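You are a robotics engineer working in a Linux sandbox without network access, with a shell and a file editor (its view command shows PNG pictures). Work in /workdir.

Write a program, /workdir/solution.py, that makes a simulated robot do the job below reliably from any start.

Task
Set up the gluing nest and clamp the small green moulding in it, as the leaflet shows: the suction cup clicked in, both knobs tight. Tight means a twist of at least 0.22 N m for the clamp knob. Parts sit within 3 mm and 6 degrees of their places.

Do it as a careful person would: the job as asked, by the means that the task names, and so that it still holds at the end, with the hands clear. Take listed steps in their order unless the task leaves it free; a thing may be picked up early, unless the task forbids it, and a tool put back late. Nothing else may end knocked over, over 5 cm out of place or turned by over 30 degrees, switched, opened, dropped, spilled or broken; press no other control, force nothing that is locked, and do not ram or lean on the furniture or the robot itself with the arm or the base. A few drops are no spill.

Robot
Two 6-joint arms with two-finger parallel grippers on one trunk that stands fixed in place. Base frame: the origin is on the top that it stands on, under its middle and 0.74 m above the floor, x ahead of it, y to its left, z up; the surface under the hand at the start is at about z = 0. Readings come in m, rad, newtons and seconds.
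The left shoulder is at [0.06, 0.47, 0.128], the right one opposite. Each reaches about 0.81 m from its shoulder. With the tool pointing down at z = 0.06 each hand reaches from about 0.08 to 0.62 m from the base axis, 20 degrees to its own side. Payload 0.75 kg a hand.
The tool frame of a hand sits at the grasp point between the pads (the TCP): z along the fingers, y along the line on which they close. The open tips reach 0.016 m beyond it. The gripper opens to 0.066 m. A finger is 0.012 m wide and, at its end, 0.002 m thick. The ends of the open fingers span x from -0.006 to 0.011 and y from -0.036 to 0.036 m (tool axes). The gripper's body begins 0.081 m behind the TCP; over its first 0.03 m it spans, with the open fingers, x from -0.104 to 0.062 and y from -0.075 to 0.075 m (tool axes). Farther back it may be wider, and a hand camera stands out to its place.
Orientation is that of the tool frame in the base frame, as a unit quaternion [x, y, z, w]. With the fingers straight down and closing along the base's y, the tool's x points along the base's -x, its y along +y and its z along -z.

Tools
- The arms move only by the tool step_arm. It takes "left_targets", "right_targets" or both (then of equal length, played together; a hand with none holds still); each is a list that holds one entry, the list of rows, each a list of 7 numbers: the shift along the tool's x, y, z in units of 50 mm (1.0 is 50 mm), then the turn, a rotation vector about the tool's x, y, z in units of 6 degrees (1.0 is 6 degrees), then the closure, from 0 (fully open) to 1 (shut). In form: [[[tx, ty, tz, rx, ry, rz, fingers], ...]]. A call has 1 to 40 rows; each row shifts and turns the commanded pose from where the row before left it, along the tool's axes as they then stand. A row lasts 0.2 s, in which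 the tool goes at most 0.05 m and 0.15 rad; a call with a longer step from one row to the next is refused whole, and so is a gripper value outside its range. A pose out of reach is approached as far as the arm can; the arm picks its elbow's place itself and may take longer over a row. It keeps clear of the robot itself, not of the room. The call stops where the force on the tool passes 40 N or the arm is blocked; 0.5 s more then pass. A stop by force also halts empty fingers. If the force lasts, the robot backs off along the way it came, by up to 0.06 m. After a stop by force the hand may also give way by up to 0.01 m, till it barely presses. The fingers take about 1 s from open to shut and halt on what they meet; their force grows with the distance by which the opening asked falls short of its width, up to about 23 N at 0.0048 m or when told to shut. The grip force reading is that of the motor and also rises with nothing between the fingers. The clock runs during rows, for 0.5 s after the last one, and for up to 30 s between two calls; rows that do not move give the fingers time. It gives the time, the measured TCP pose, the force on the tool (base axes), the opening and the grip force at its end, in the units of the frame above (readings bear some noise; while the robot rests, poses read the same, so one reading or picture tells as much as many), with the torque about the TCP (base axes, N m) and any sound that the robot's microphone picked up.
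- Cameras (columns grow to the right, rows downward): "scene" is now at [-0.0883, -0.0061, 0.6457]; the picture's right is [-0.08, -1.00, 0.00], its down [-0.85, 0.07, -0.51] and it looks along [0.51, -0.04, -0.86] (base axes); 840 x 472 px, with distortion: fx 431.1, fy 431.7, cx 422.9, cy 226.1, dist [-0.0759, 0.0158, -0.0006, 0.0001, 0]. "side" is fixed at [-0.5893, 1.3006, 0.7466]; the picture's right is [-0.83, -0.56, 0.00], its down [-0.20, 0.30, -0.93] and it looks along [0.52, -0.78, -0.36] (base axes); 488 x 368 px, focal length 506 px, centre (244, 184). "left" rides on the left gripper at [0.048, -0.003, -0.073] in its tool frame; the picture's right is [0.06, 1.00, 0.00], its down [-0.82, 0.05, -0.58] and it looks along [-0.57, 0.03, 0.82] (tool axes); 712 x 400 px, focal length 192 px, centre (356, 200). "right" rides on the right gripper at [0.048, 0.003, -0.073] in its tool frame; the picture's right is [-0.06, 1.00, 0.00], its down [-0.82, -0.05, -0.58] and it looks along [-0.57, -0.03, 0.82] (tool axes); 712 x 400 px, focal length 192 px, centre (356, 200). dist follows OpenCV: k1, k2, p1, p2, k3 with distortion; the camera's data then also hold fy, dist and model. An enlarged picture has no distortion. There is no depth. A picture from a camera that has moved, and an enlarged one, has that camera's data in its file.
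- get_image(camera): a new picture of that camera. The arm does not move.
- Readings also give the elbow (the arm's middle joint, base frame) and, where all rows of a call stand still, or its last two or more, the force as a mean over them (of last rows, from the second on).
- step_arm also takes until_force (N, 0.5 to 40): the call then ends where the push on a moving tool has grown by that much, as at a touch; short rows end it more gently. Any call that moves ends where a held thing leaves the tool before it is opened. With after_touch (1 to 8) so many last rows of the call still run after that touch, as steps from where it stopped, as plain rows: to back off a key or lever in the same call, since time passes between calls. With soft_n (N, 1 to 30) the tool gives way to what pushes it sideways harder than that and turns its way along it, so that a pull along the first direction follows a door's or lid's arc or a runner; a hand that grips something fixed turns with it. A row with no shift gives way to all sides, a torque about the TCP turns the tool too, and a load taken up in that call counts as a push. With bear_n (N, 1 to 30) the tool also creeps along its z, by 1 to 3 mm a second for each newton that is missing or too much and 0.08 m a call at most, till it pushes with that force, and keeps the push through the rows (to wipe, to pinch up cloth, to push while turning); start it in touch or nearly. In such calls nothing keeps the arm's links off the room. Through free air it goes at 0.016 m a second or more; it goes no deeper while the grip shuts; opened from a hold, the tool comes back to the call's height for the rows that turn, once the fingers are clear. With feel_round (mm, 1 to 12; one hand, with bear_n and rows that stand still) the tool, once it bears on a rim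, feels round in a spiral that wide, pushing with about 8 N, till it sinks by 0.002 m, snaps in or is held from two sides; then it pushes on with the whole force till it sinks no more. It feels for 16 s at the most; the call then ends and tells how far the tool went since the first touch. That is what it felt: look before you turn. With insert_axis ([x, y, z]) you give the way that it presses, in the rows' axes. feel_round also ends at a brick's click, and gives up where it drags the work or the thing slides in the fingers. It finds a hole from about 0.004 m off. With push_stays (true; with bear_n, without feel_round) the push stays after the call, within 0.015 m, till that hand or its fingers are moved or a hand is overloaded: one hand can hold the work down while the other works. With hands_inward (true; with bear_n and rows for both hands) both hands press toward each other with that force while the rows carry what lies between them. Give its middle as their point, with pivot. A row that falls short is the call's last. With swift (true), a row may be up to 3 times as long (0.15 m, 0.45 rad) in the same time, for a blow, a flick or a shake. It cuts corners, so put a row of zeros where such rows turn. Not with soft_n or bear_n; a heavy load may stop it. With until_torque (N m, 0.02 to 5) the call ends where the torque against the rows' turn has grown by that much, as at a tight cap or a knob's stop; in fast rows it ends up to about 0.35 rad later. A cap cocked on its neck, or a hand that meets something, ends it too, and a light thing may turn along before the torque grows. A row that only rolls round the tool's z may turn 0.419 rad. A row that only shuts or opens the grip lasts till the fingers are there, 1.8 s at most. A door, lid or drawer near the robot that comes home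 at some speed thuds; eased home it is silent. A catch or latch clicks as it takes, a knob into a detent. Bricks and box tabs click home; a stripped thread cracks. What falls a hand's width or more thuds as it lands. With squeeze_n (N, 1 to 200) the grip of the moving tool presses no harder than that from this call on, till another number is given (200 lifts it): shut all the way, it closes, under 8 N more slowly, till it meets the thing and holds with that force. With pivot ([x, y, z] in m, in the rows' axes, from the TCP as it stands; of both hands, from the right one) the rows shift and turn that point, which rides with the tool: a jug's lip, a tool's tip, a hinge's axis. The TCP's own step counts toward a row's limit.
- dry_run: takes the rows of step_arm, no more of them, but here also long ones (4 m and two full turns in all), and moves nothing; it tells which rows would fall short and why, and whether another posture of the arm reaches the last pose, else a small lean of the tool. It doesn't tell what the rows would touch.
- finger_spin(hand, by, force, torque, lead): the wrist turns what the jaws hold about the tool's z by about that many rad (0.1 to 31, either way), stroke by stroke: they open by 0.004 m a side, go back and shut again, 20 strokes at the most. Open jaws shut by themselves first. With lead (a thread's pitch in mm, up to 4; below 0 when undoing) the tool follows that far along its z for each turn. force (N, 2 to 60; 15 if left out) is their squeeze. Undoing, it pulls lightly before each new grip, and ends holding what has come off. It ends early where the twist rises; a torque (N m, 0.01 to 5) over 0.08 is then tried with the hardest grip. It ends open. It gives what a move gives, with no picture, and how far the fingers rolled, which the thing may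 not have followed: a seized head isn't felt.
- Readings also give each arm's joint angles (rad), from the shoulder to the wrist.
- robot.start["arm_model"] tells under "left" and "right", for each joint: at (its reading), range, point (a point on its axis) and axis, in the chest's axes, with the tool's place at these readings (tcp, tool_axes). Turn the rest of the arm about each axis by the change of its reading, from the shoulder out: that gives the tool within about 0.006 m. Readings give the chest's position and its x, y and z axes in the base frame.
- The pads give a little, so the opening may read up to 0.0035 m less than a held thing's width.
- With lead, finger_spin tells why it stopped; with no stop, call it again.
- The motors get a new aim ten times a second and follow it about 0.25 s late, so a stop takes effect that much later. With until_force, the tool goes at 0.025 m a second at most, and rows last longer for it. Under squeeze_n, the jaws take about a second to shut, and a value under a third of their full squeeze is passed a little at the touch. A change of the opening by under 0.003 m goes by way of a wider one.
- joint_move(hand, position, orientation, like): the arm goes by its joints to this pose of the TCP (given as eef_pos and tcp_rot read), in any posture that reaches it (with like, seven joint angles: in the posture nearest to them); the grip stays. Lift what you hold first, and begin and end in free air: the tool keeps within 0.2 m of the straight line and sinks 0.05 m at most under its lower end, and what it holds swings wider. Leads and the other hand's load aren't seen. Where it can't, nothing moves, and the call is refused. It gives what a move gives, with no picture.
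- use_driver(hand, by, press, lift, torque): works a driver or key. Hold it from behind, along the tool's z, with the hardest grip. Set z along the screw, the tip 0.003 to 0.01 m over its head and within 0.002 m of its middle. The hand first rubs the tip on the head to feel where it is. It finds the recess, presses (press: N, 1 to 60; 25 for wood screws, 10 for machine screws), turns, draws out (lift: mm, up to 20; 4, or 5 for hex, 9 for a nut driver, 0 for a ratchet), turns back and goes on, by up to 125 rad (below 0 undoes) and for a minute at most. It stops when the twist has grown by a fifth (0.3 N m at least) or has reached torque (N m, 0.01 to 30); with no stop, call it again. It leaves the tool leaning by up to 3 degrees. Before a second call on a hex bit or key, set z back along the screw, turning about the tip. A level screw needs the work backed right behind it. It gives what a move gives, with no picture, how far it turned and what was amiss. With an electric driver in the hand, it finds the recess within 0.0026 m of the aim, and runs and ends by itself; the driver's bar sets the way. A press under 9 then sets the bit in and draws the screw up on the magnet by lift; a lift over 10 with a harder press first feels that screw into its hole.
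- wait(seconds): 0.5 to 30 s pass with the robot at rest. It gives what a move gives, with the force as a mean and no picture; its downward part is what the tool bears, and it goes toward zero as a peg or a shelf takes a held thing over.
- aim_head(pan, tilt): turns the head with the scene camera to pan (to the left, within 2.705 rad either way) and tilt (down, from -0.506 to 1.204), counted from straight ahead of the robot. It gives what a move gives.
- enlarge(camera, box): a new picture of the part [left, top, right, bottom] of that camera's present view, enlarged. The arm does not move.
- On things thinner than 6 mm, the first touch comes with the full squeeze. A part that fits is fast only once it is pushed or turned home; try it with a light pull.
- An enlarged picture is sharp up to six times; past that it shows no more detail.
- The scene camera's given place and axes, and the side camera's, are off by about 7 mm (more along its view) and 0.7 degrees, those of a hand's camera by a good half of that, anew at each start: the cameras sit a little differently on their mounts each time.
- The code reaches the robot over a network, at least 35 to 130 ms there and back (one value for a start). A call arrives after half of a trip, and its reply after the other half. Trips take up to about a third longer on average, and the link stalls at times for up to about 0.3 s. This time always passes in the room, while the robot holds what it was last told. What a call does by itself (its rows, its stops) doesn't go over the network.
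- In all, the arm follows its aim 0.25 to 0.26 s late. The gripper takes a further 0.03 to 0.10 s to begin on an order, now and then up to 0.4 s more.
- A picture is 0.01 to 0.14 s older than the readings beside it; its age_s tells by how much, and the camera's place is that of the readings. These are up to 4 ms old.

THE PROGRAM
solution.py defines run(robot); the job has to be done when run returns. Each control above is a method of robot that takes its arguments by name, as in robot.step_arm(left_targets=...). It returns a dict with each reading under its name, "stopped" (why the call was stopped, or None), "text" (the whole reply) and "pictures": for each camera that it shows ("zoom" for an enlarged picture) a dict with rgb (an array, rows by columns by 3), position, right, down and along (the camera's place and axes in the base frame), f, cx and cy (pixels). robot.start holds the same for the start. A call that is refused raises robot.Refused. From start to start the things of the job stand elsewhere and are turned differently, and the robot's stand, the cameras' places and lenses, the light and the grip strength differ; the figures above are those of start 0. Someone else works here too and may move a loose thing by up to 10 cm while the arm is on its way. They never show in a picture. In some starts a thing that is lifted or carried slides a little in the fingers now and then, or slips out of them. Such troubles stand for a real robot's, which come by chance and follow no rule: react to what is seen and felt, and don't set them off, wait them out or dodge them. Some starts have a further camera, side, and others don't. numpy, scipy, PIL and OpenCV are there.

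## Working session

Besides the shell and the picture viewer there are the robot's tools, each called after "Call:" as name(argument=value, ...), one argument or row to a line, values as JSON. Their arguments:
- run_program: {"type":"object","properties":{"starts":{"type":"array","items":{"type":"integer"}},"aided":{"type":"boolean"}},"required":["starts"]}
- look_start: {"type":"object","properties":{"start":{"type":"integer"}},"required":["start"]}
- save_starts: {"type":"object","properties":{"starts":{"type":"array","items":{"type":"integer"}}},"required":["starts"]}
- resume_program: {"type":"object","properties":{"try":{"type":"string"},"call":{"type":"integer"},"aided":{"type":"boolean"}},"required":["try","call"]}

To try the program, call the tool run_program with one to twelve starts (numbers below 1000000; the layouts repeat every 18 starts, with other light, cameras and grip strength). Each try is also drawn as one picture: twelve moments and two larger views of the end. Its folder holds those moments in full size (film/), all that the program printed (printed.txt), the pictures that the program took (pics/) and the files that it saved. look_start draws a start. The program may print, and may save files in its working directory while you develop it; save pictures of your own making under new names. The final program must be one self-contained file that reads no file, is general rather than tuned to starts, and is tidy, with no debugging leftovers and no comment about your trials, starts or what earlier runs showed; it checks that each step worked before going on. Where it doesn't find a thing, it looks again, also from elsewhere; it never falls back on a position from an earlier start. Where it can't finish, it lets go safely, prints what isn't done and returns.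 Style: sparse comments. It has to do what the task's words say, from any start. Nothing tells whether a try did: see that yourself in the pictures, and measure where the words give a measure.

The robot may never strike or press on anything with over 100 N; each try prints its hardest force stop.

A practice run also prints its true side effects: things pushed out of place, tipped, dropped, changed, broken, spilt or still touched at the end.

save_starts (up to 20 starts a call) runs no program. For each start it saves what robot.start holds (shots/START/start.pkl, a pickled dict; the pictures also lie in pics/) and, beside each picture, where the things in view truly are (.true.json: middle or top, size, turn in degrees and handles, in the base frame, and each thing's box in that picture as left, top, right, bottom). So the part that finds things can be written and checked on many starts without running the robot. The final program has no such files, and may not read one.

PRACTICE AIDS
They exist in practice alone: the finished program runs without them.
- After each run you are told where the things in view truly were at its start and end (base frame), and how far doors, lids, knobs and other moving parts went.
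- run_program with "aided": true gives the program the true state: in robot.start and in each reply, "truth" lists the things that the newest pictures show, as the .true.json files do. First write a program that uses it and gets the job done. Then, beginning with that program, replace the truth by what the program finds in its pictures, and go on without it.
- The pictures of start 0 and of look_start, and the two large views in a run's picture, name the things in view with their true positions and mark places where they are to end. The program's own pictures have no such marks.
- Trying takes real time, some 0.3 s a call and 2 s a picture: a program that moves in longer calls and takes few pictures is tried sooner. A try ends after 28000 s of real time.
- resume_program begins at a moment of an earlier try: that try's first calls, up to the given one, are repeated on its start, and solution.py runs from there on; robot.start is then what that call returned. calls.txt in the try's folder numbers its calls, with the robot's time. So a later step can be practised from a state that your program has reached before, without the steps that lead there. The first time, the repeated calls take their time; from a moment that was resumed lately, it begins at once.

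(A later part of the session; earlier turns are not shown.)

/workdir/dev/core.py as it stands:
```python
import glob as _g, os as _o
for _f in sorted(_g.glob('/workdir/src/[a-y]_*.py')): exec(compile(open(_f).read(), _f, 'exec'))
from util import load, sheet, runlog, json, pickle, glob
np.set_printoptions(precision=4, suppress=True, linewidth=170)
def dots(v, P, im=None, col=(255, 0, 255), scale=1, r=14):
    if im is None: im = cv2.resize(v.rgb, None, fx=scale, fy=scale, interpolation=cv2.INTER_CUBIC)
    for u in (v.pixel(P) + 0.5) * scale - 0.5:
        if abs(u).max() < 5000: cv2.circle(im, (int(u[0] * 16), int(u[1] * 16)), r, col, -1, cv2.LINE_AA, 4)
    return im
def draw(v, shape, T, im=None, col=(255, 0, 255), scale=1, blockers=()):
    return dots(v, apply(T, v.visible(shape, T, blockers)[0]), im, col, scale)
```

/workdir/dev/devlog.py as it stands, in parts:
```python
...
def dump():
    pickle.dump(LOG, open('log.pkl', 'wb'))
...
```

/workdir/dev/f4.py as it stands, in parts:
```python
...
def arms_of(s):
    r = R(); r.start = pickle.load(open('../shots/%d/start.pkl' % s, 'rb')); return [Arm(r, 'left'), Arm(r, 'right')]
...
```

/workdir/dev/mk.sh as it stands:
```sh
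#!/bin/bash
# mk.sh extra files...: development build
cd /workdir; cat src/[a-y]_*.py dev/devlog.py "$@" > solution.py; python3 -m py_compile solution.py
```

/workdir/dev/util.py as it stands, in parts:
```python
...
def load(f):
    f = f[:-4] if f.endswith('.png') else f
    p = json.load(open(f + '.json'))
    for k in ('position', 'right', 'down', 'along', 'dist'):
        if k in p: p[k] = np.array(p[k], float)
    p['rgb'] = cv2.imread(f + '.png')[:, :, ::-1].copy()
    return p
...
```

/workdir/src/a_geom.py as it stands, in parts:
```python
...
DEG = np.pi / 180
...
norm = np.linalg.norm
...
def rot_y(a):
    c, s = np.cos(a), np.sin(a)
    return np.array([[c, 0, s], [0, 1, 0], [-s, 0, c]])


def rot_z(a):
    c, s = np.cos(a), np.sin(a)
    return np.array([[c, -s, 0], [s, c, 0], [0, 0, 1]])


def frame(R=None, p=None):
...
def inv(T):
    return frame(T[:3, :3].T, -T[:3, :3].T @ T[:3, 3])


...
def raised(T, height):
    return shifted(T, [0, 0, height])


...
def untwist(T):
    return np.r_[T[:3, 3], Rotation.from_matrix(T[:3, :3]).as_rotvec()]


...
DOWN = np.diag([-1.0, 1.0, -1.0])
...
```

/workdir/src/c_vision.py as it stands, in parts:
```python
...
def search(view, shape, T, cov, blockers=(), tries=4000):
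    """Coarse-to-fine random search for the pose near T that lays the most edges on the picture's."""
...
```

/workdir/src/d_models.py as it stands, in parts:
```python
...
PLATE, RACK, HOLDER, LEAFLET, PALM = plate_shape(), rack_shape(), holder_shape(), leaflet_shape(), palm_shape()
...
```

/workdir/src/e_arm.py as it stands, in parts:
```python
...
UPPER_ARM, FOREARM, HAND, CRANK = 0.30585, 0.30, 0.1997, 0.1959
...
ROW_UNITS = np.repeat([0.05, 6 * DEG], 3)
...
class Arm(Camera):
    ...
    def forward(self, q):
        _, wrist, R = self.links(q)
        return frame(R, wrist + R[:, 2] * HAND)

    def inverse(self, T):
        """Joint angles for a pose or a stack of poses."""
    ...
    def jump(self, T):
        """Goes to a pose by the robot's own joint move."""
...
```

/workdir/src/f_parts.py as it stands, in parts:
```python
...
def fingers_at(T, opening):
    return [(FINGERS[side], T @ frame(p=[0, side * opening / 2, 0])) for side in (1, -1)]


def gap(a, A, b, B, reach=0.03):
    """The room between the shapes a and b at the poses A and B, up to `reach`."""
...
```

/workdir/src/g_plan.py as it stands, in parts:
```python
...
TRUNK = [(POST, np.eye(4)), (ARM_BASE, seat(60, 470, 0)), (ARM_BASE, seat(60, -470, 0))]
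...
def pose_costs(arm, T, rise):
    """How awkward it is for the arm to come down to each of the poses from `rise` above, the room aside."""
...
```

```bash
cd /workdir
python3 - <<'E'
import pickle, numpy as np
L=pickle.load(open('runs/013_start3/log.pkl','rb'))
for e in L:
    if e['tag']=='call' and (399<=e['call']<=413 or e['call'] in (420,425,426,427,428,440,441,446,447,448,449)):
        r=e['r']; a='right' if e['call']<432 else 'left'; k=[(t['centre'][2],t['yaw']) for t in r.get('truth',[]) if 'knob' in t['name'] and t['centre'][2]>0.05]
        if a+'_width' in r: print(e['call'], e['a'][0], r[a+'_eef_pos'], r[a+'_joint angles'][6], 'w', r[a+'_width'], r[a+'_gripper_force'], r[a+'_contact_force'], r[a+'_ft_torque'], k)
E
grep -h -E "stroke.*stopped|tighten|knob [01]" runs/013_start0/say.txt | cut -c1-80; awk '$1>736' runs/013_start3/say.txt | grep -E "stroke.*stopped|tighten|knob [01]" | cut -c1-80
```

```text
399 step_arm [0.2403, 0.0443, 0.102] 2.683 w 0.0338 33.2 [1.2, 0.0, -0.4] [-0.13, 0.34, 0.04] [(0.084, 81.0)]
400 step_arm [0.2404, 0.0443, 0.1021] 2.697 w 0.0461 0.0 [-1.0, -2.2, -1.2] [0.07, -0.06, 0.0] [(0.084, 81.0)]
401 step_arm [0.2414, 0.0443, 0.1022] -2.686 w 0.0461 0.1 [0.9, 2.6, 1.2] [-0.08, 0.04, -0.02] [(0.084, 81.0)]
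402 step_arm [0.2411, 0.0446, 0.1022] -2.695 w 0.0346 33.3 [0.3, 1.5, 0.1] [0.07, 0.18, -0.07] [(0.084, 81.0)]
403 step_arm [0.2401, 0.0433, 0.1016] 0.262 w 0.0338 33.1 [-1.9, -1.9, -1.1] [0.03, -0.26, -0.14] [(0.084, -79.0)]
404 step_arm [0.2391, 0.0434, 0.1013] 0.248 w 0.0457 0.2 [1.7, 3.0, 0.7] [-0.02, -0.02, -0.02] [(0.084, -78.0)]
405 step_arm [0.2398, 0.0424, 0.1012] -0.991 w 0.0457 0.2 [-0.6, -3.0, -1.0] [0.1, -0.01, 0.05] [(0.084, -78.0)]
406 step_arm [0.2429, 0.0447, 0.115] -1.012 w 0.0457 0.0 [2.8, 8.4, 1.0] [-0.05, 0.03, 0.02] [(0.084, -78.0)]
408 step_arm [0.243, 0.0432, 0.1159] -1.012 w 0.0 22.5 [0.8, 3.7, -0.7] [0.05, 0.04, 0.0] [(0.084, -78.0)]
409 step_arm [0.2429, 0.0431, 0.1164] -0.82 w 0.0 22.3 [1.8, 2.6, -0.2] [-0.01, -0.03, 0.0] [(0.084, -78.0)]
410 step_arm [0.2429, 0.0437, 0.1169] -0.618 w 0.0 22.4 [0.7, 4.0, -0.4] [-0.06, -0.02, 0.01] [(0.084, -78.0)]
411 step_arm [0.2422, 0.0442, 0.1172] -0.422 w 0.0 23.1 [-0.2, 1.6, -1.2] [0.0, -0.05, 0.0] [(0.084, -78.0)]
412 step_arm [0.2435, 0.0443, 0.1175] -0.218 w 0.0 22.1 [1.2, 3.3, -0.2] [0.03, -0.04, 0.02] [(0.084, -78.0)]
413 step_arm [0.2431, 0.043, 0.1178] -0.021 w 0.0 22.2 [-1.2, -1.9, -1.6] [0.07, -0.04, 0.0] [(0.084, -78.0)]
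420 step_arm [0.2433, 0.0438, 0.1194] 1.375 w 0.0 22.9 [2.2, 2.7, 0.0] [-0.02, 0.01, 0.04] [(0.084, -78.0)]
425 step_arm [0.2433, 0.0438, 0.1203] 2.382 w 0.0 22.0 [1.3, 3.4, 0.6] [-0.01, -0.02, 0.0] [(0.084, -78.0)]
426 step_arm [0.2435, 0.0443, 0.1203] 2.581 w 0.0 22.2 [1.4, 6.2, 1.7] [-0.05, 0.05, 0.01] [(0.084, -78.0)]
427 step_arm [0.2434, 0.044, 0.1205] 2.775 w 0.0 22.3 [1.1, 5.0, 1.2] [-0.08, 0.06, -0.01] [(0.084, -78.0)]
428 step_arm [0.2434, 0.0428, 0.1211] 2.784 w 0.0511 0.1 [-1.9, -3.7, -2.1] [0.05, -0.02, 0.04] [(0.084, -78.0)]
440 step_arm [0.2373, 0.0397, 0.0965] -0.614 w 0.0349 33.3 [-1.8, 1.5, -0.6] [-0.28, -0.36, 0.02] [(0.084, -78.0)]
441 step_arm [0.2374, 0.0397, 0.0965] -0.709 w 0.0349 32.7 [-0.3, 2.9, -1.8] [-0.2, -0.02, -0.2] [(0.084, -84.0)]
446 step_arm [0.2373, 0.0394, 0.0965] 0.824 w 0.0338 33.8 [-1.2, 1.3, 0.0] [-0.13, -0.01, 0.26] [(0.084, -94.0)]
447 step_arm [0.2373, 0.0394, 0.0965] 0.688 w 0.0338 33.1 [-1.5, 0.5, -0.4] [0.03, -0.24, 0.43] [(0.084, -101.0)]
448 step_arm [0.2373, 0.0396, 0.0966] 0.663 w 0.05 0.0 [-1.7, 1.4, -0.5] [-0.14, -0.02, 0.0] [(0.084, -101.0)]
449 step_arm [0.2377, 0.0392, 0.1177] 0.663 w 0.05 0.1 [-0.3, 0.3, -3.2] [-0.14, -0.02, 0.04] [(0.084, -101.0)]
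 713.0 c435 p149   sight knob 0.85 140 [0.97 0.37] z 1.04 1.00
 751.8 c454 p152   sight knob 0.81 134 [1.52 0.08] z 0.64 1.00
 840.6 c501 p156   stroke 3.06 -0.24 w 33.90 stopped in row 10 (left hand): the 
 843.0 c504 p157   knob 0.81 131 [-0.09 -0.07 -0.07] 1.00
 846.1 c506 p157   tighten -0.83 0.33 of 0.42
 847.5 c507 p157   tighten -0.73 0.26 of 0.42
 848.8 c508 p157   tighten -0.58 0.36 of 0.42
 850.1 c509 p157   tighten -0.52 0.39 of 0.42
 851.5 c510 p157   tighten -0.47 0.44 of 0.42
 856.3 c514 p158   sight knob 0.80 132 [0.47 0.32] z 72.47 1.00
 865.1 c518 p159   sight knob 0.85 141 [1.25 0.26] z 0.93 1.00
 961.0 c567 p163   stroke 3.00 -0.31 w 34.20 stopped in row 10 (right hand): the
 964.8 c571 p164   knob 0.86 139 [ 0.2  -0.09  0.15] 1.00
 968.0 c573 p164   tighten -0.83 0.13 of 0.41
 969.4 c574 p164   tighten -0.65 0.38 of 0.41
 970.7 c575 p164   tighten -0.60 0.44 of 0.41
 975.9 c579 p165   sight knob 0.79 130 [0.74 0.08] z 72.61 1.00
 738.6 c446 p121   tighten -0.82 0.26 of 0.40
 739.9 c447 p121   tighten -0.69 0.43 of 0.40
 744.4 c451 p122   sight knob 0.73 119 [0.27 0.37] z 72.35 1.00
 754.4 c455 p123   sight knob 0.85 139 [1.31 0.38] z 0.89 1.00
 856.7 c509 p127   stroke 0.30 -0.19 w 34.90 stopped in row 3 (right hand): the 
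 859.0 c512 p128   knob 0.87 139 [-0.08 -0.08 -0.18] 1.00
 861.6 c514 p128   tighten -0.82 0.28 of 0.40
 863.0 c515 p128   tighten -0.72 0.38 of 0.40
 864.3 c516 p128   tighten -0.67 0.43 of 0.40
 869.0 c520 p129   sight knob 0.80 131 [0.65 0.1 ] z 72.50 1.00
```

```bash
cd /workdir/dev && cat > h1.py <<'E'
from core import *
import sys
for run in sys.argv[1:]:
    L = pickle.load(open('../runs/%s/log.pkl' % run, 'rb'))
    for side in ('left', 'right'):
        R = [e for e in L if e['tag'] == 'run' and e['a'][0] == side and e['free']]
        if len(R) < 20: continue
        at, q, sl, cmd = (np.array([e[k] for e in R]) for k in ('at', 'q', 'slack', 'cmd'))
        old = np.array([e['old'] for e in R]); moved = np.r_[[np.ones(6, bool)], np.abs(np.diff(at, axis=0)) > 2e-3]
        load = UPPER_ARM * np.sin(q[:, 1] + CRANK) + 0.6 * FOREARM * np.sin(q[:, 1] + q[:, 2])
        out = []
        for j in range(5):
            m = moved[:, j] & (np.abs(cmd - q)[:, j] < 0.08); y = (cmd - q)[m, j] * 1e3
            A = np.c_[np.ones(m.sum()), sl[m, j]] if j != 1 else np.c_[np.ones(m.sum()), sl[m, j], load[m], load[m] * sl[m, j]]
            w = np.ones(len(y))
            for _ in range(5):
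                c = np.linalg.lstsq(A * w[:, None], y * w, rcond=None)[0]; r = y - A @ c; w = 1 / np.sqrt(1 + (r / 3) ** 2)
            out.append('j%d %s sd %.1f/%.1f' % (j, np.round(c, 1), r.std(), ((at - q)[m, j] * 1e3).std()))
        print(run, side[0], len(R), ' | '.join(out))
E
python3 h1.py 013_start0 013_start3 013_start4 013_start6; cat > h2.py <<'E'
from core import *
import sys
L = pickle.load(open('../runs/%s/log.pkl' % sys.argv[1], 'rb'))
for e in L:
    if e['tag'] == 'run' and int(sys.argv[2]) <= e['call'] <= int(sys.argv[3]):
        print(e['call'], e['free'], e['n'], 'at', (e['at'][:3] * 1e3).round(0), 'err', ((e['at'] - e['q'])[:5] * 1e3).round(1), 'lead', ((e['cmd'] - e['q'])[:5] * 1e3).round(1), e['slack'][:5].astype(int), 'bias', (e['play'][:3] * 1e3).round(1))
E
python3 h2.py 013_start0 311 339
```

```text
013_start0 l 103 j0 [0.1 2.5] sd 2.9/3.1 | j1 [ -2.1   8.2 -61.1  27.5] sd 5.7/5.8 | j2 [-4.4  7.9] sd 7.4/8.4 | j3 [0.  0.4] sd 3.7/3.8 | j4 [-3.5  3.1] sd 5.9/5.9
013_start0 r 159 j0 [-0.4  3.2] sd 3.6/4.0 | j1 [ -1.6   9.5 -70.   31.3] sd 5.2/5.4 | j2 [-2.7  6.5] sd 7.6/7.6 | j3 [1.5 1.9] sd 4.7/3.7 | j4 [-6.   3.5] sd 5.5/5.7
013_start3 l 51 j0 [0.5 2.4] sd 2.4/2.9 | j1 [ -2.6   6.7 -63.6  32.5] sd 5.2/4.8 | j2 [-6.4  8.7] sd 3.4/5.3 | j3 [-0.5  5.1] sd 5.1/5.2 | j4 [0.5 4.1] sd 3.2/4.0
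013_start3 r 169 j0 [-2.6  1.9] sd 4.8/3.5 | j1 [ -7.4   6.6 -48.2  33.2] sd 5.8/5.2 | j2 [-9.5  9.5] sd 5.0/5.3 | j3 [1.4 0.8] sd 4.9/3.7 | j4 [3.5 3.5] sd 4.2/3.9
013_start4 l 69 j0 [-1.   1.5] sd 2.8/3.4 | j1 [ -0.3  10.5 -66.7  22.1] sd 4.5/4.8 | j2 [-6.2  7.8] sd 7.6/8.8 | j3 [-0.6  1.1] sd 2.6/2.8 | j4 [-1.4  4.7] sd 5.3/6.8
013_start4 r 216 j0 [18.5 10.3] sd 15.3/13.3 | j1 [  4.4 -29.7 -81.3 137.7] sd 22.7/31.5 | j2 [-5.2  8.1] sd 10.4/10.2 | j3 [-1.   2.4] sd 5.7/5.7 | j4 [1.5 3.3] sd 5.4/5.6
013_start6 l 85 j0 [-0.5  2.6] sd 2.4/2.1 | j1 [ -7.6   9.4 -44.6  27. ] sd 3.5/4.6 | j2 [-6.1  8.6] sd 7.0/7.4 | j3 [-0.8  1.6] sd 4.0/4.0 | j4 [0.8 3.5] sd 4.3/5.1
013_start6 r 24 j0 [0.4 1.9] sd 3.1/3.4 | j1 [-17.6  -0.4 -25.1  66.1] sd 3.0/5.7 | j2 [-2.6  5. ] sd 4.7/5.3 | j3 [-3.6  0.6] sd 3.2/2.3 | j4 [-0.3  2.7] sd 4.2/5.4
312 True 39 at [1140.  880.  549.] err [  0.9  15.8 -25.8   0.4  19.4] lead [  3.4   0.  -32.9  -1.6  11.5] [ 1  1 -1 -1  1] bias [-0.  -4.2  2.4]
315 True 2 at [1140.  882.  572.] err [  0.1 -11.3  25.6   3.3 -21.2] lead [  3.1 -17.7   3.    1.7  -9.8] [ 1  1 -1 -1  1] bias [  0.6   5.3 -13.1]
316 True 3 at [1140.  872.  600.] err [ -1.2   5.5 -19.6   1.6   4.4] lead [  2.  -49.7 -14.9   3.8   1.1] [ 1 -1  1  1 -1] bias [ 0.6 -1.5  2.3]
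317 True 3 at [1139.  867.  610.] err [-1.4  0.  12.7  1.4 -5.4] lead [ -3.3 -49.6  -6.3   4.5  -6. ] [-1 -1 -1  1 -1] bias [ 0.6  1.8 -9.5]
318 True 3 at [1139.  867.  610.] err [ 0.2  1.2 -9.6  1.2  4.9] lead [ -2.5 -48.5  -9.    5.2   1. ] [-1 -1  1  1 -1] bias [-0.2  1.8 -1.9]
319 False 6 at [1138.  865.  659.] err [  1.6   0.2  16.8  -2.8 -13.8] lead [ -1.  -51.6  11.7   1.9 -14.8] [-1 -1  1  1 -1] bias [-0.1  1.8 -7.6]
320 True 6 at [1137.  884.  542.] err [  0.6 -11.7  29.1  -5.1 -20.9] lead [ -0.4 -21.5  12.   -0.3 -14.8] [-1  1 -1  1  1] bias [-0.1  1.8 -7.6]
322 True 4 at [1139.  883.  543.] err [ 2.  -5.2 -3.8 -3.6  2.6] lead [  4.3 -64.2   8.5  -5.9 -10.8] [ 1 -1  1 -1 -1] bias [-0.1 -5.2  9.9]
325 True 2 at [1139.  872.  599.] err [ -0.1   6.3 -17.1   3.8  12.1] lead [  3.5 -55.7  -7.1  -0.7   0.2] [ 1 -1  1 -1 -1] bias [ 1.  -8.4  7.6]
326 False 7 at [1140.  863.  661.] err [-0.3  4.1 -4.8  1.5  3.1] lead [  3.2 -54.1  -5.    0.9  -1.5] [ 1 -1  1 -1 -1] bias [ 1.  -4.5 -2.7]
327 False 5 at [1141.  859.  731.] err [-0.6  9.4  7.5  1.9 -7.9] lead [  2.8 -44.7   7.3   2.8 -12.5] [ 1 -1  1 -1 -1] bias [ 1.  -4.5 -2.7]
328 True 9 at [1139.  883.  544.] err [  0.8  11.9 -10.9  -1.9   7.7] lead [ -0.7  -4.3 -23.1  -0.   10.1] [-1  1 -1  1  1] bias [ 1.  -4.5 -2.7]
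330 True 2 at [1139.  890.  529.] err [-0.8  1.2  3.4  2.  -1.2] lead [  3.2  -7.8 -15.3  -1.3   5.8] [ 1  1 -1 -1  1] bias [ 1.5  2.6 -9.2]
333 True 4 at [1140.  889.  558.] err [-0.2 -5.3  4.9  2.9 -1.8] lead [  3.  -13.2   0.2   1.7  -2.5] [ 1  1  1 -1 -1] bias [ 1.   3.3 -7.2]
334 True 3 at [1141.  877.  596.] err [ -0.8 -16.2  18.    1.8 -13.3] lead [  2.7 -66.7  16.3   3.5 -15.1] [ 1 -1  1 -1 -1] bias [ 1.   3.3 -4.2]
335 True 2 at [1142.  879.  586.] err [ -1.4 -10.6   7.1   0.2  -6.5] lead [  1.3 -70.8  16.1   3.7 -16.3] [ 1 -1  1 -1 -1] bias [ 0.5 -6.4  6.6]
336 True 1 at [1139.  879.  586.] err [-1.  -2.   0.3  4.  -2.7] lead [ -3.  -68.6  13.6   5.9 -16.4] [-1 -1  1  1 -1] bias [  0.5 -12.8  10.8]
337 False 7 at [1140.  870.  648.] err [ -0.1  11.1 -11.4   1.4  10.5] lead [ -2.7 -56.6   2.1   5.8  -4.8] [-1 -1  1  1 -1] bias [ -0.1 -14.   11. ]
338 False 6 at [1139.  859.  732.] err [  1.6   2.  -14.3  -3.8  10.5] lead [ -1.  -54.6  -0.8   0.5  -4.8] [-1 -1  1  1 -1] bias [ -0.1 -14.   11. ]
339 False 2 at [1138.  857.  753.] err [ 0.8  6.4 -7.7 -1.4  2.8] lead [ -0.2 -48.2   5.8  -0.9 -12.6] [-1 -1  1  1 -1] bias [ -0.1 -14.   11. ]
```

```bash
cd /workdir && cat > dev/x4.py <<'E'

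def run(robot):
    arm = Arm(robot, 'right'); arm.jump(frame(DOWN, [0.25, -0.35, 0.25])); here = arm.forward(arm.command); out = []
    rng = np.random.default_rng(1)
    while len(out) < 700:
        post = len(out) >= 520
        az, r = (rng.uniform(-1.6, 1.0), rng.uniform(0.06, 0.16)) if post else (rng.uniform(-0.9, 1.9), rng.uniform(0.115, 0.2))
        p = np.r_[(np.zeros(2) if post else arm.shoulder[:2]) + r * np.array([np.cos(az), np.sin(az)]), 0.02]
        R = rot_z(rng.uniform(0, 6.3)) @ DOWN @ rot_y(rng.choice([0, 0, 10, 20, 30, -10, -20, -30]) * DEG)
        T = frame(R, p)
        if not np.isfinite(pose_costs(arm, T, 0.1)) or abs(arm.inverse(T)[5]) > 2.4: continue
        A = raised(T, 0.2)
        rows = [[*(untwist(inv(a) @ b) / ROW_UNITS), 0.4] for a, b in ((here, A), (A, raised(T, 0.1)), (raised(T, 0.1), T))]
        try: r = robot.dry_run(right_targets=[[[float(v) for v in row] for row in rows]])
        except robot.Refused as e: r = dict(text='REFUSED ' + str(e))
        out.append((T, r['text']))
    pickle.dump(out, open('dry.pkl', 'wb'))
E
dev/mk.sh dev/x4.py
```

```text
(no output)
```

Call:
run_program(
  starts=[4],
  aided=true,
)

```text
start 4: the program ran to its end; ended at 38 s after 701 calls; force stops 0; side effects: none; picture: runs/014_start4/film.png
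truly, at the start (base frame, m): nest pin middle [0.534, 0.319, 0.028], turned -113.0 degrees; nest pin middle [0.422, 0.408, 0.028], turned -38.0 degrees; nest pin middle [0.336, 0.205, 0.028], turned 58.0 degrees; small green moulding middle [0.1, 0.199, 0.011], turned 104.0 degrees; rest block middle [0.525, -0.258, 0.016], turned -120.0 degrees; brass spacer middle [0.238, -0.172, 0.018], turned -150.0 degrees; clamp strap middle [0.305, -0.242, 0.006], turned 109.0 degrees; clamp washer middle [0.428, -0.195, 0.027], turned -90.0 degrees; rest block middle [0.589, -0.364, 0.016], turned -54.0 degrees; brass spacer middle [0.126, -0.353, 0.018], turned -158.0 degrees; clamp strap middle [0.339, -0.446, 0.006], turned 12.0 degrees; clamp washer middle [0.428, -0.245, 0.027], turned -87.0 degrees; suction cup middle [0.425, 0.055, 0.022], turned 69.0 degrees; clamp knob middle [0.421, -0.329, 0.012], turned 97.0 degrees; clamp knob middle [0.314, -0.344, 0.012], turned 15.0 degrees; leaflet middle [0.573, 0.003, 0.133], turned -92.0 degrees
truly, at the end (base frame, m): nest pin middle [0.534, 0.319, 0.028], turned -113.0 degrees; nest pin middle [0.422, 0.408, 0.028], turned -38.0 degrees; nest pin middle [0.336, 0.205, 0.028], turned 58.0 degrees; small green moulding middle [0.1, 0.199, 0.011], turned 104.0 degrees; rest block middle [0.525, -0.258, 0.016], turned -120.0 degrees; brass spacer middle [0.238, -0.172, 0.018], turned -150.0 degrees; clamp strap middle [0.305, -0.242, 0.006], turned 109.0 degrees; clamp washer middle [0.428, -0.195, 0.027], turned -90.0 degrees; rest block middle [0.589, -0.364, 0.016], turned -54.0 degrees; brass spacer middle [0.126, -0.353, 0.018], turned -158.0 degrees; clamp strap middle [0.339, -0.446, 0.006], turned 12.0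 degrees; clamp washer middle [0.428, -0.245, 0.027], turned -87.0 degrees; suction cup middle [0.425, 0.055, 0.022], turned 69.0 degrees; clamp knob middle [0.421, -0.329, 0.012], turned 97.0 degrees; clamp knob middle [0.314, -0.344, 0.012], turned 15.0 degrees; leaflet middle [0.573, 0.003, 0.133], turned -92.0 degrees
```

```bash
cd /workdir; ls runs/014_start4; cd dev; python3 - <<'E'
import pickle, re, collections
D=pickle.load(open('../runs/014_start4/dry.pkl','rb'))
c=collections.Counter(re.sub(r'[-0-9.]+','#',t)[:330] for _,t in D)
for k,n in c.most_common(7): print(n,k.replace('\n',' | '))
print([t for _,t in D if 'body' in t][0])
E
```

```text
calls.txt
dry.pkl
film
film.png
pics
printed.txt
solution.py
237 every row is in reach
186 right hand would fall short: row # (row #: the arm would meet the robot's body; short by # m and # rad; no clear posture reaches the last pose from here; it does with the tool turned by [#, #, #] rad about the base axes)
181 right hand would fall short: row # (row #: the arm would meet the robot's body; short by # m and # rad; no clear posture reaches the last pose from here)
22 right hand would fall short: row #, #, # (row #: joint # at its end (# is at the shoulder); short by # m and # rad; no clear posture reaches the last pose from here)
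20 right hand would fall short: row #, #, # (row #: joint # at its end (# is at the shoulder); short by # m and # rad; no clear posture reaches the last pose from here; it does with the tool turned by [#, #, #] rad about the base axes)
16 right hand would fall short: row #, #, # (row #: joint # at its end (# is at the shoulder); short by # m and # rad; another posture of the arm reaches the last pose)
8 right hand would fall short: row #, # (row #: the arm would meet the robot's body; short by # m and # rad; no clear posture reaches the last pose from here)
right hand would fall short: row 3 (row 3: the arm would meet the robot's body; short by 0.005 m and 0.0 rad; no clear posture reaches the last pose from here; it does with the tool turned by [-0.244, -0.017, -0.07] rad about the base axes)
```

```bash
cd /workdir/dev; cat > h3.py <<'E'
from f4 import *
import re
D = pickle.load(open('../runs/014_start4/dry.pkl', 'rb')); arm = arms_of(4)[1]; rows = []
for k, (T, t) in enumerate(D):
    ok = 'every row' in t
    if not ok and not re.search(r'short: row (2, )?3 \(row \d: the arm would meet', t): continue
    short = 0 if ok else float(re.search(r'short by ([0-9.]+)', t).group(1)) + (0.1 if 'row 2' in t else 0)
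    rows.append((k >= 520, ok, short, T))
def info(T, post):
    shape, P = TRUNK[0] if post else TRUNK[2]; q = arm.inverse(T)
    return gap(PALM, T, shape, P, 0.08) * 1e3, min(gap(f, F, shape, P, 0.08) for f, F in fingers_at(T, 0.04)) * 1e3, norm(T[:2, 3] - P[:2, 3]) * 1e3, q[2], q[4], q[5]
if __name__ == '__main__':
  for post in (False, True):
    A = np.array([(ok, short * 1e3, *info(raised(T, short), post)) for p, ok, short, T in rows if p == post])
    print('post', post, len(A), 'ok', A[:, 0].sum())
    for lo, hi in zip(range(60, 200, 10), range(70, 210, 10)):
        m = (A[:, 4] >= lo) & (A[:, 4] < hi); bad = m & (A[:, 0] == 0); good = m & (A[:, 0] == 1)
        if m.any(): print(lo, 'ok', good.sum(), 'bad', bad.sum(), 'bad palm', np.percentile(A[bad, 2], [10, 50, 90]).round() if bad.any() else '', 'fing', np.percentile(A[bad, 3], [10, 50, 90]).round() if bad.any() else '', 'short', np.percentile(A[bad, 1], [10, 50, 90]).round() if bad.any() else '', 'ok palm/fing min', A[good, 2:4].min(0).round() if good.any() else '')
E
python3 h3.py
```

```text
post False 492 ok 167.0
110 ok 0 bad 25 bad palm [31. 44. 52.] fing [-2.  4. 23.] short [82. 84. 88.] ok palm/fing min 
120 ok 0 bad 41 bad palm [25. 44. 54.] fing [ 1.  6. 19.] short [80. 84. 88.] ok palm/fing min 
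130 ok 4 bad 56 bad palm [14. 40. 50.] fing [ 1. 12. 23.] short [64. 82. 86.] ok palm/fing min [10.  6.]
140 ok 5 bad 45 bad palm [ 4. 35. 52.] fing [ 5. 18. 25.] short [46. 79. 85.] ok palm/fing min [ 8. 11.]
150 ok 13 bad 55 bad palm [-4. 20. 39.] fing [12. 22. 27.] short [25. 62. 75.] ok palm/fing min [15. 17.]
160 ok 19 bad 48 bad palm [-2. 12. 19.] fing [15. 21. 29.] short [23. 41. 61.] ok palm/fing min [13. 22.]
170 ok 33 bad 24 bad palm [ 5. 14. 24.] fing [20. 28. 31.] short [13. 30. 49.] ok palm/fing min [-5. 22.]
180 ok 42 bad 19 bad palm [-4. 11. 24.] fing [22. 27. 31.] short [ 8. 19. 37.] ok palm/fing min [13. 22.]
190 ok 51 bad 12 bad palm [ 1. 11. 26.] fing [24. 29. 32.] short [ 5. 11. 30.] ok palm/fing min [14. 24.]
post True 134 ok 70.0
60 ok 0 bad 13 bad palm [-5.  7. 30.] fing [ 1.  6. 13.] short [ 46.  97. 145.] ok palm/fing min 
70 ok 0 bad 18 bad palm [-8. -0. 18.] fing [1. 5. 9.] short [ 15.  70. 122.] ok palm/fing min 
80 ok 1 bad 17 bad palm [-1.  5. 20.] fing [-0.  7. 36.] short [ 26.  44. 112.] ok palm/fing min [-2. 12.]
90 ok 2 bad 5 bad palm [-10.   1.   6.] fing [-4.  6. 26.] short [17. 33. 56.] ok palm/fing min [ 0. 17.]
100 ok 5 bad 4 bad palm [-7. -3.  2.] fing [ 4.  9. 29.] short [ 13.  52. 121.] ok palm/fing min [-7.  9.]
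110 ok 10 bad 3 bad palm [-7. -2.  4.] fing [ 6. 32. 47.] short [ 26.  92. 138.] ok palm/fing min [-5.  9.]
120 ok 11 bad 2 bad palm [6. 7. 9.] fing [68. 73. 79.] short [182. 187. 192.] ok palm/fing min [-12.   8.]
130 ok 13 bad 0 bad palm  fing  short  ok palm/fing min [-1. 13.]
140 ok 14 bad 1 bad palm [5. 5. 5.] fing [67. 67. 67.] short [65. 65. 65.] ok palm/fing min [ 3. 19.]
150 ok 14 bad 1 bad palm [4. 4. 4.] fing [53. 53. 53.] short [36. 36. 36.] ok palm/fing min [23. 35.]
```

```bash
cd /workdir && ls src dev runs && wc -l src/*
```

```text
dev:
a1.py
a2.py
a3.py
a4.py
a5.py
a6.py
a7.py
a8.py
a9.py
b1.py
b2.py
b3.py
b4.py
b5.py
b6.py
b7.py
b8.py
b9.py
base0.py
c1.py
c2.py
cal.pkl
core.py
d1.py
d2.py
d3.py
d4.py
devlog.py
e1.py
e2.py
e3.py
e4.py
f1.py
f2.py
f3.py
f4.py
f5.py
f6.py
g1.py
g2.py
g3.py
g4.py
g5.py
h1.py
h2.py
h3.py
kin0.py
mk.sh
plate_fit.pkl
plate_init.pkl
room18.pkl
room19.pkl
room20.pkl
room21.pkl
room24.pkl
room25.pkl
room27.pkl
room28.pkl
room29.pkl
room32.pkl
room33.pkl
room34.pkl
todo.py
util.py
v0.py
x1.py
x2.py
x3.py
x4.py

runs:
002_start1
003_start3
004_start0
004_start3
005_start0
005_start3
006_start0
006_start1
006_start9
008_start0
009_start0
009_start1
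009_start2
009_start3
010_start18
010_start19
010_start20
010_start21
010_start24
010_start25
010_start27
010_start28
010_start29
010_start32
010_start33
010_start34
011_start4
011_start5
012_start4
013_start0
013_start3
013_start4
013_start6
014_start4

src:
a_geom.py
b_shape.py
c_vision.py
d_models.py
e_arm.py
f_parts.py
g_plan.py
h_find.py
i_job.py
   99 src/a_geom.py
  127 src/b_shape.py
  188 src/c_vision.py
  159 src/d_models.py
  251 src/e_arm.py
  105 src/f_parts.py
  239 src/g_plan.py
  187 src/h_find.py
  413 src/i_job.py
 1768 total
```

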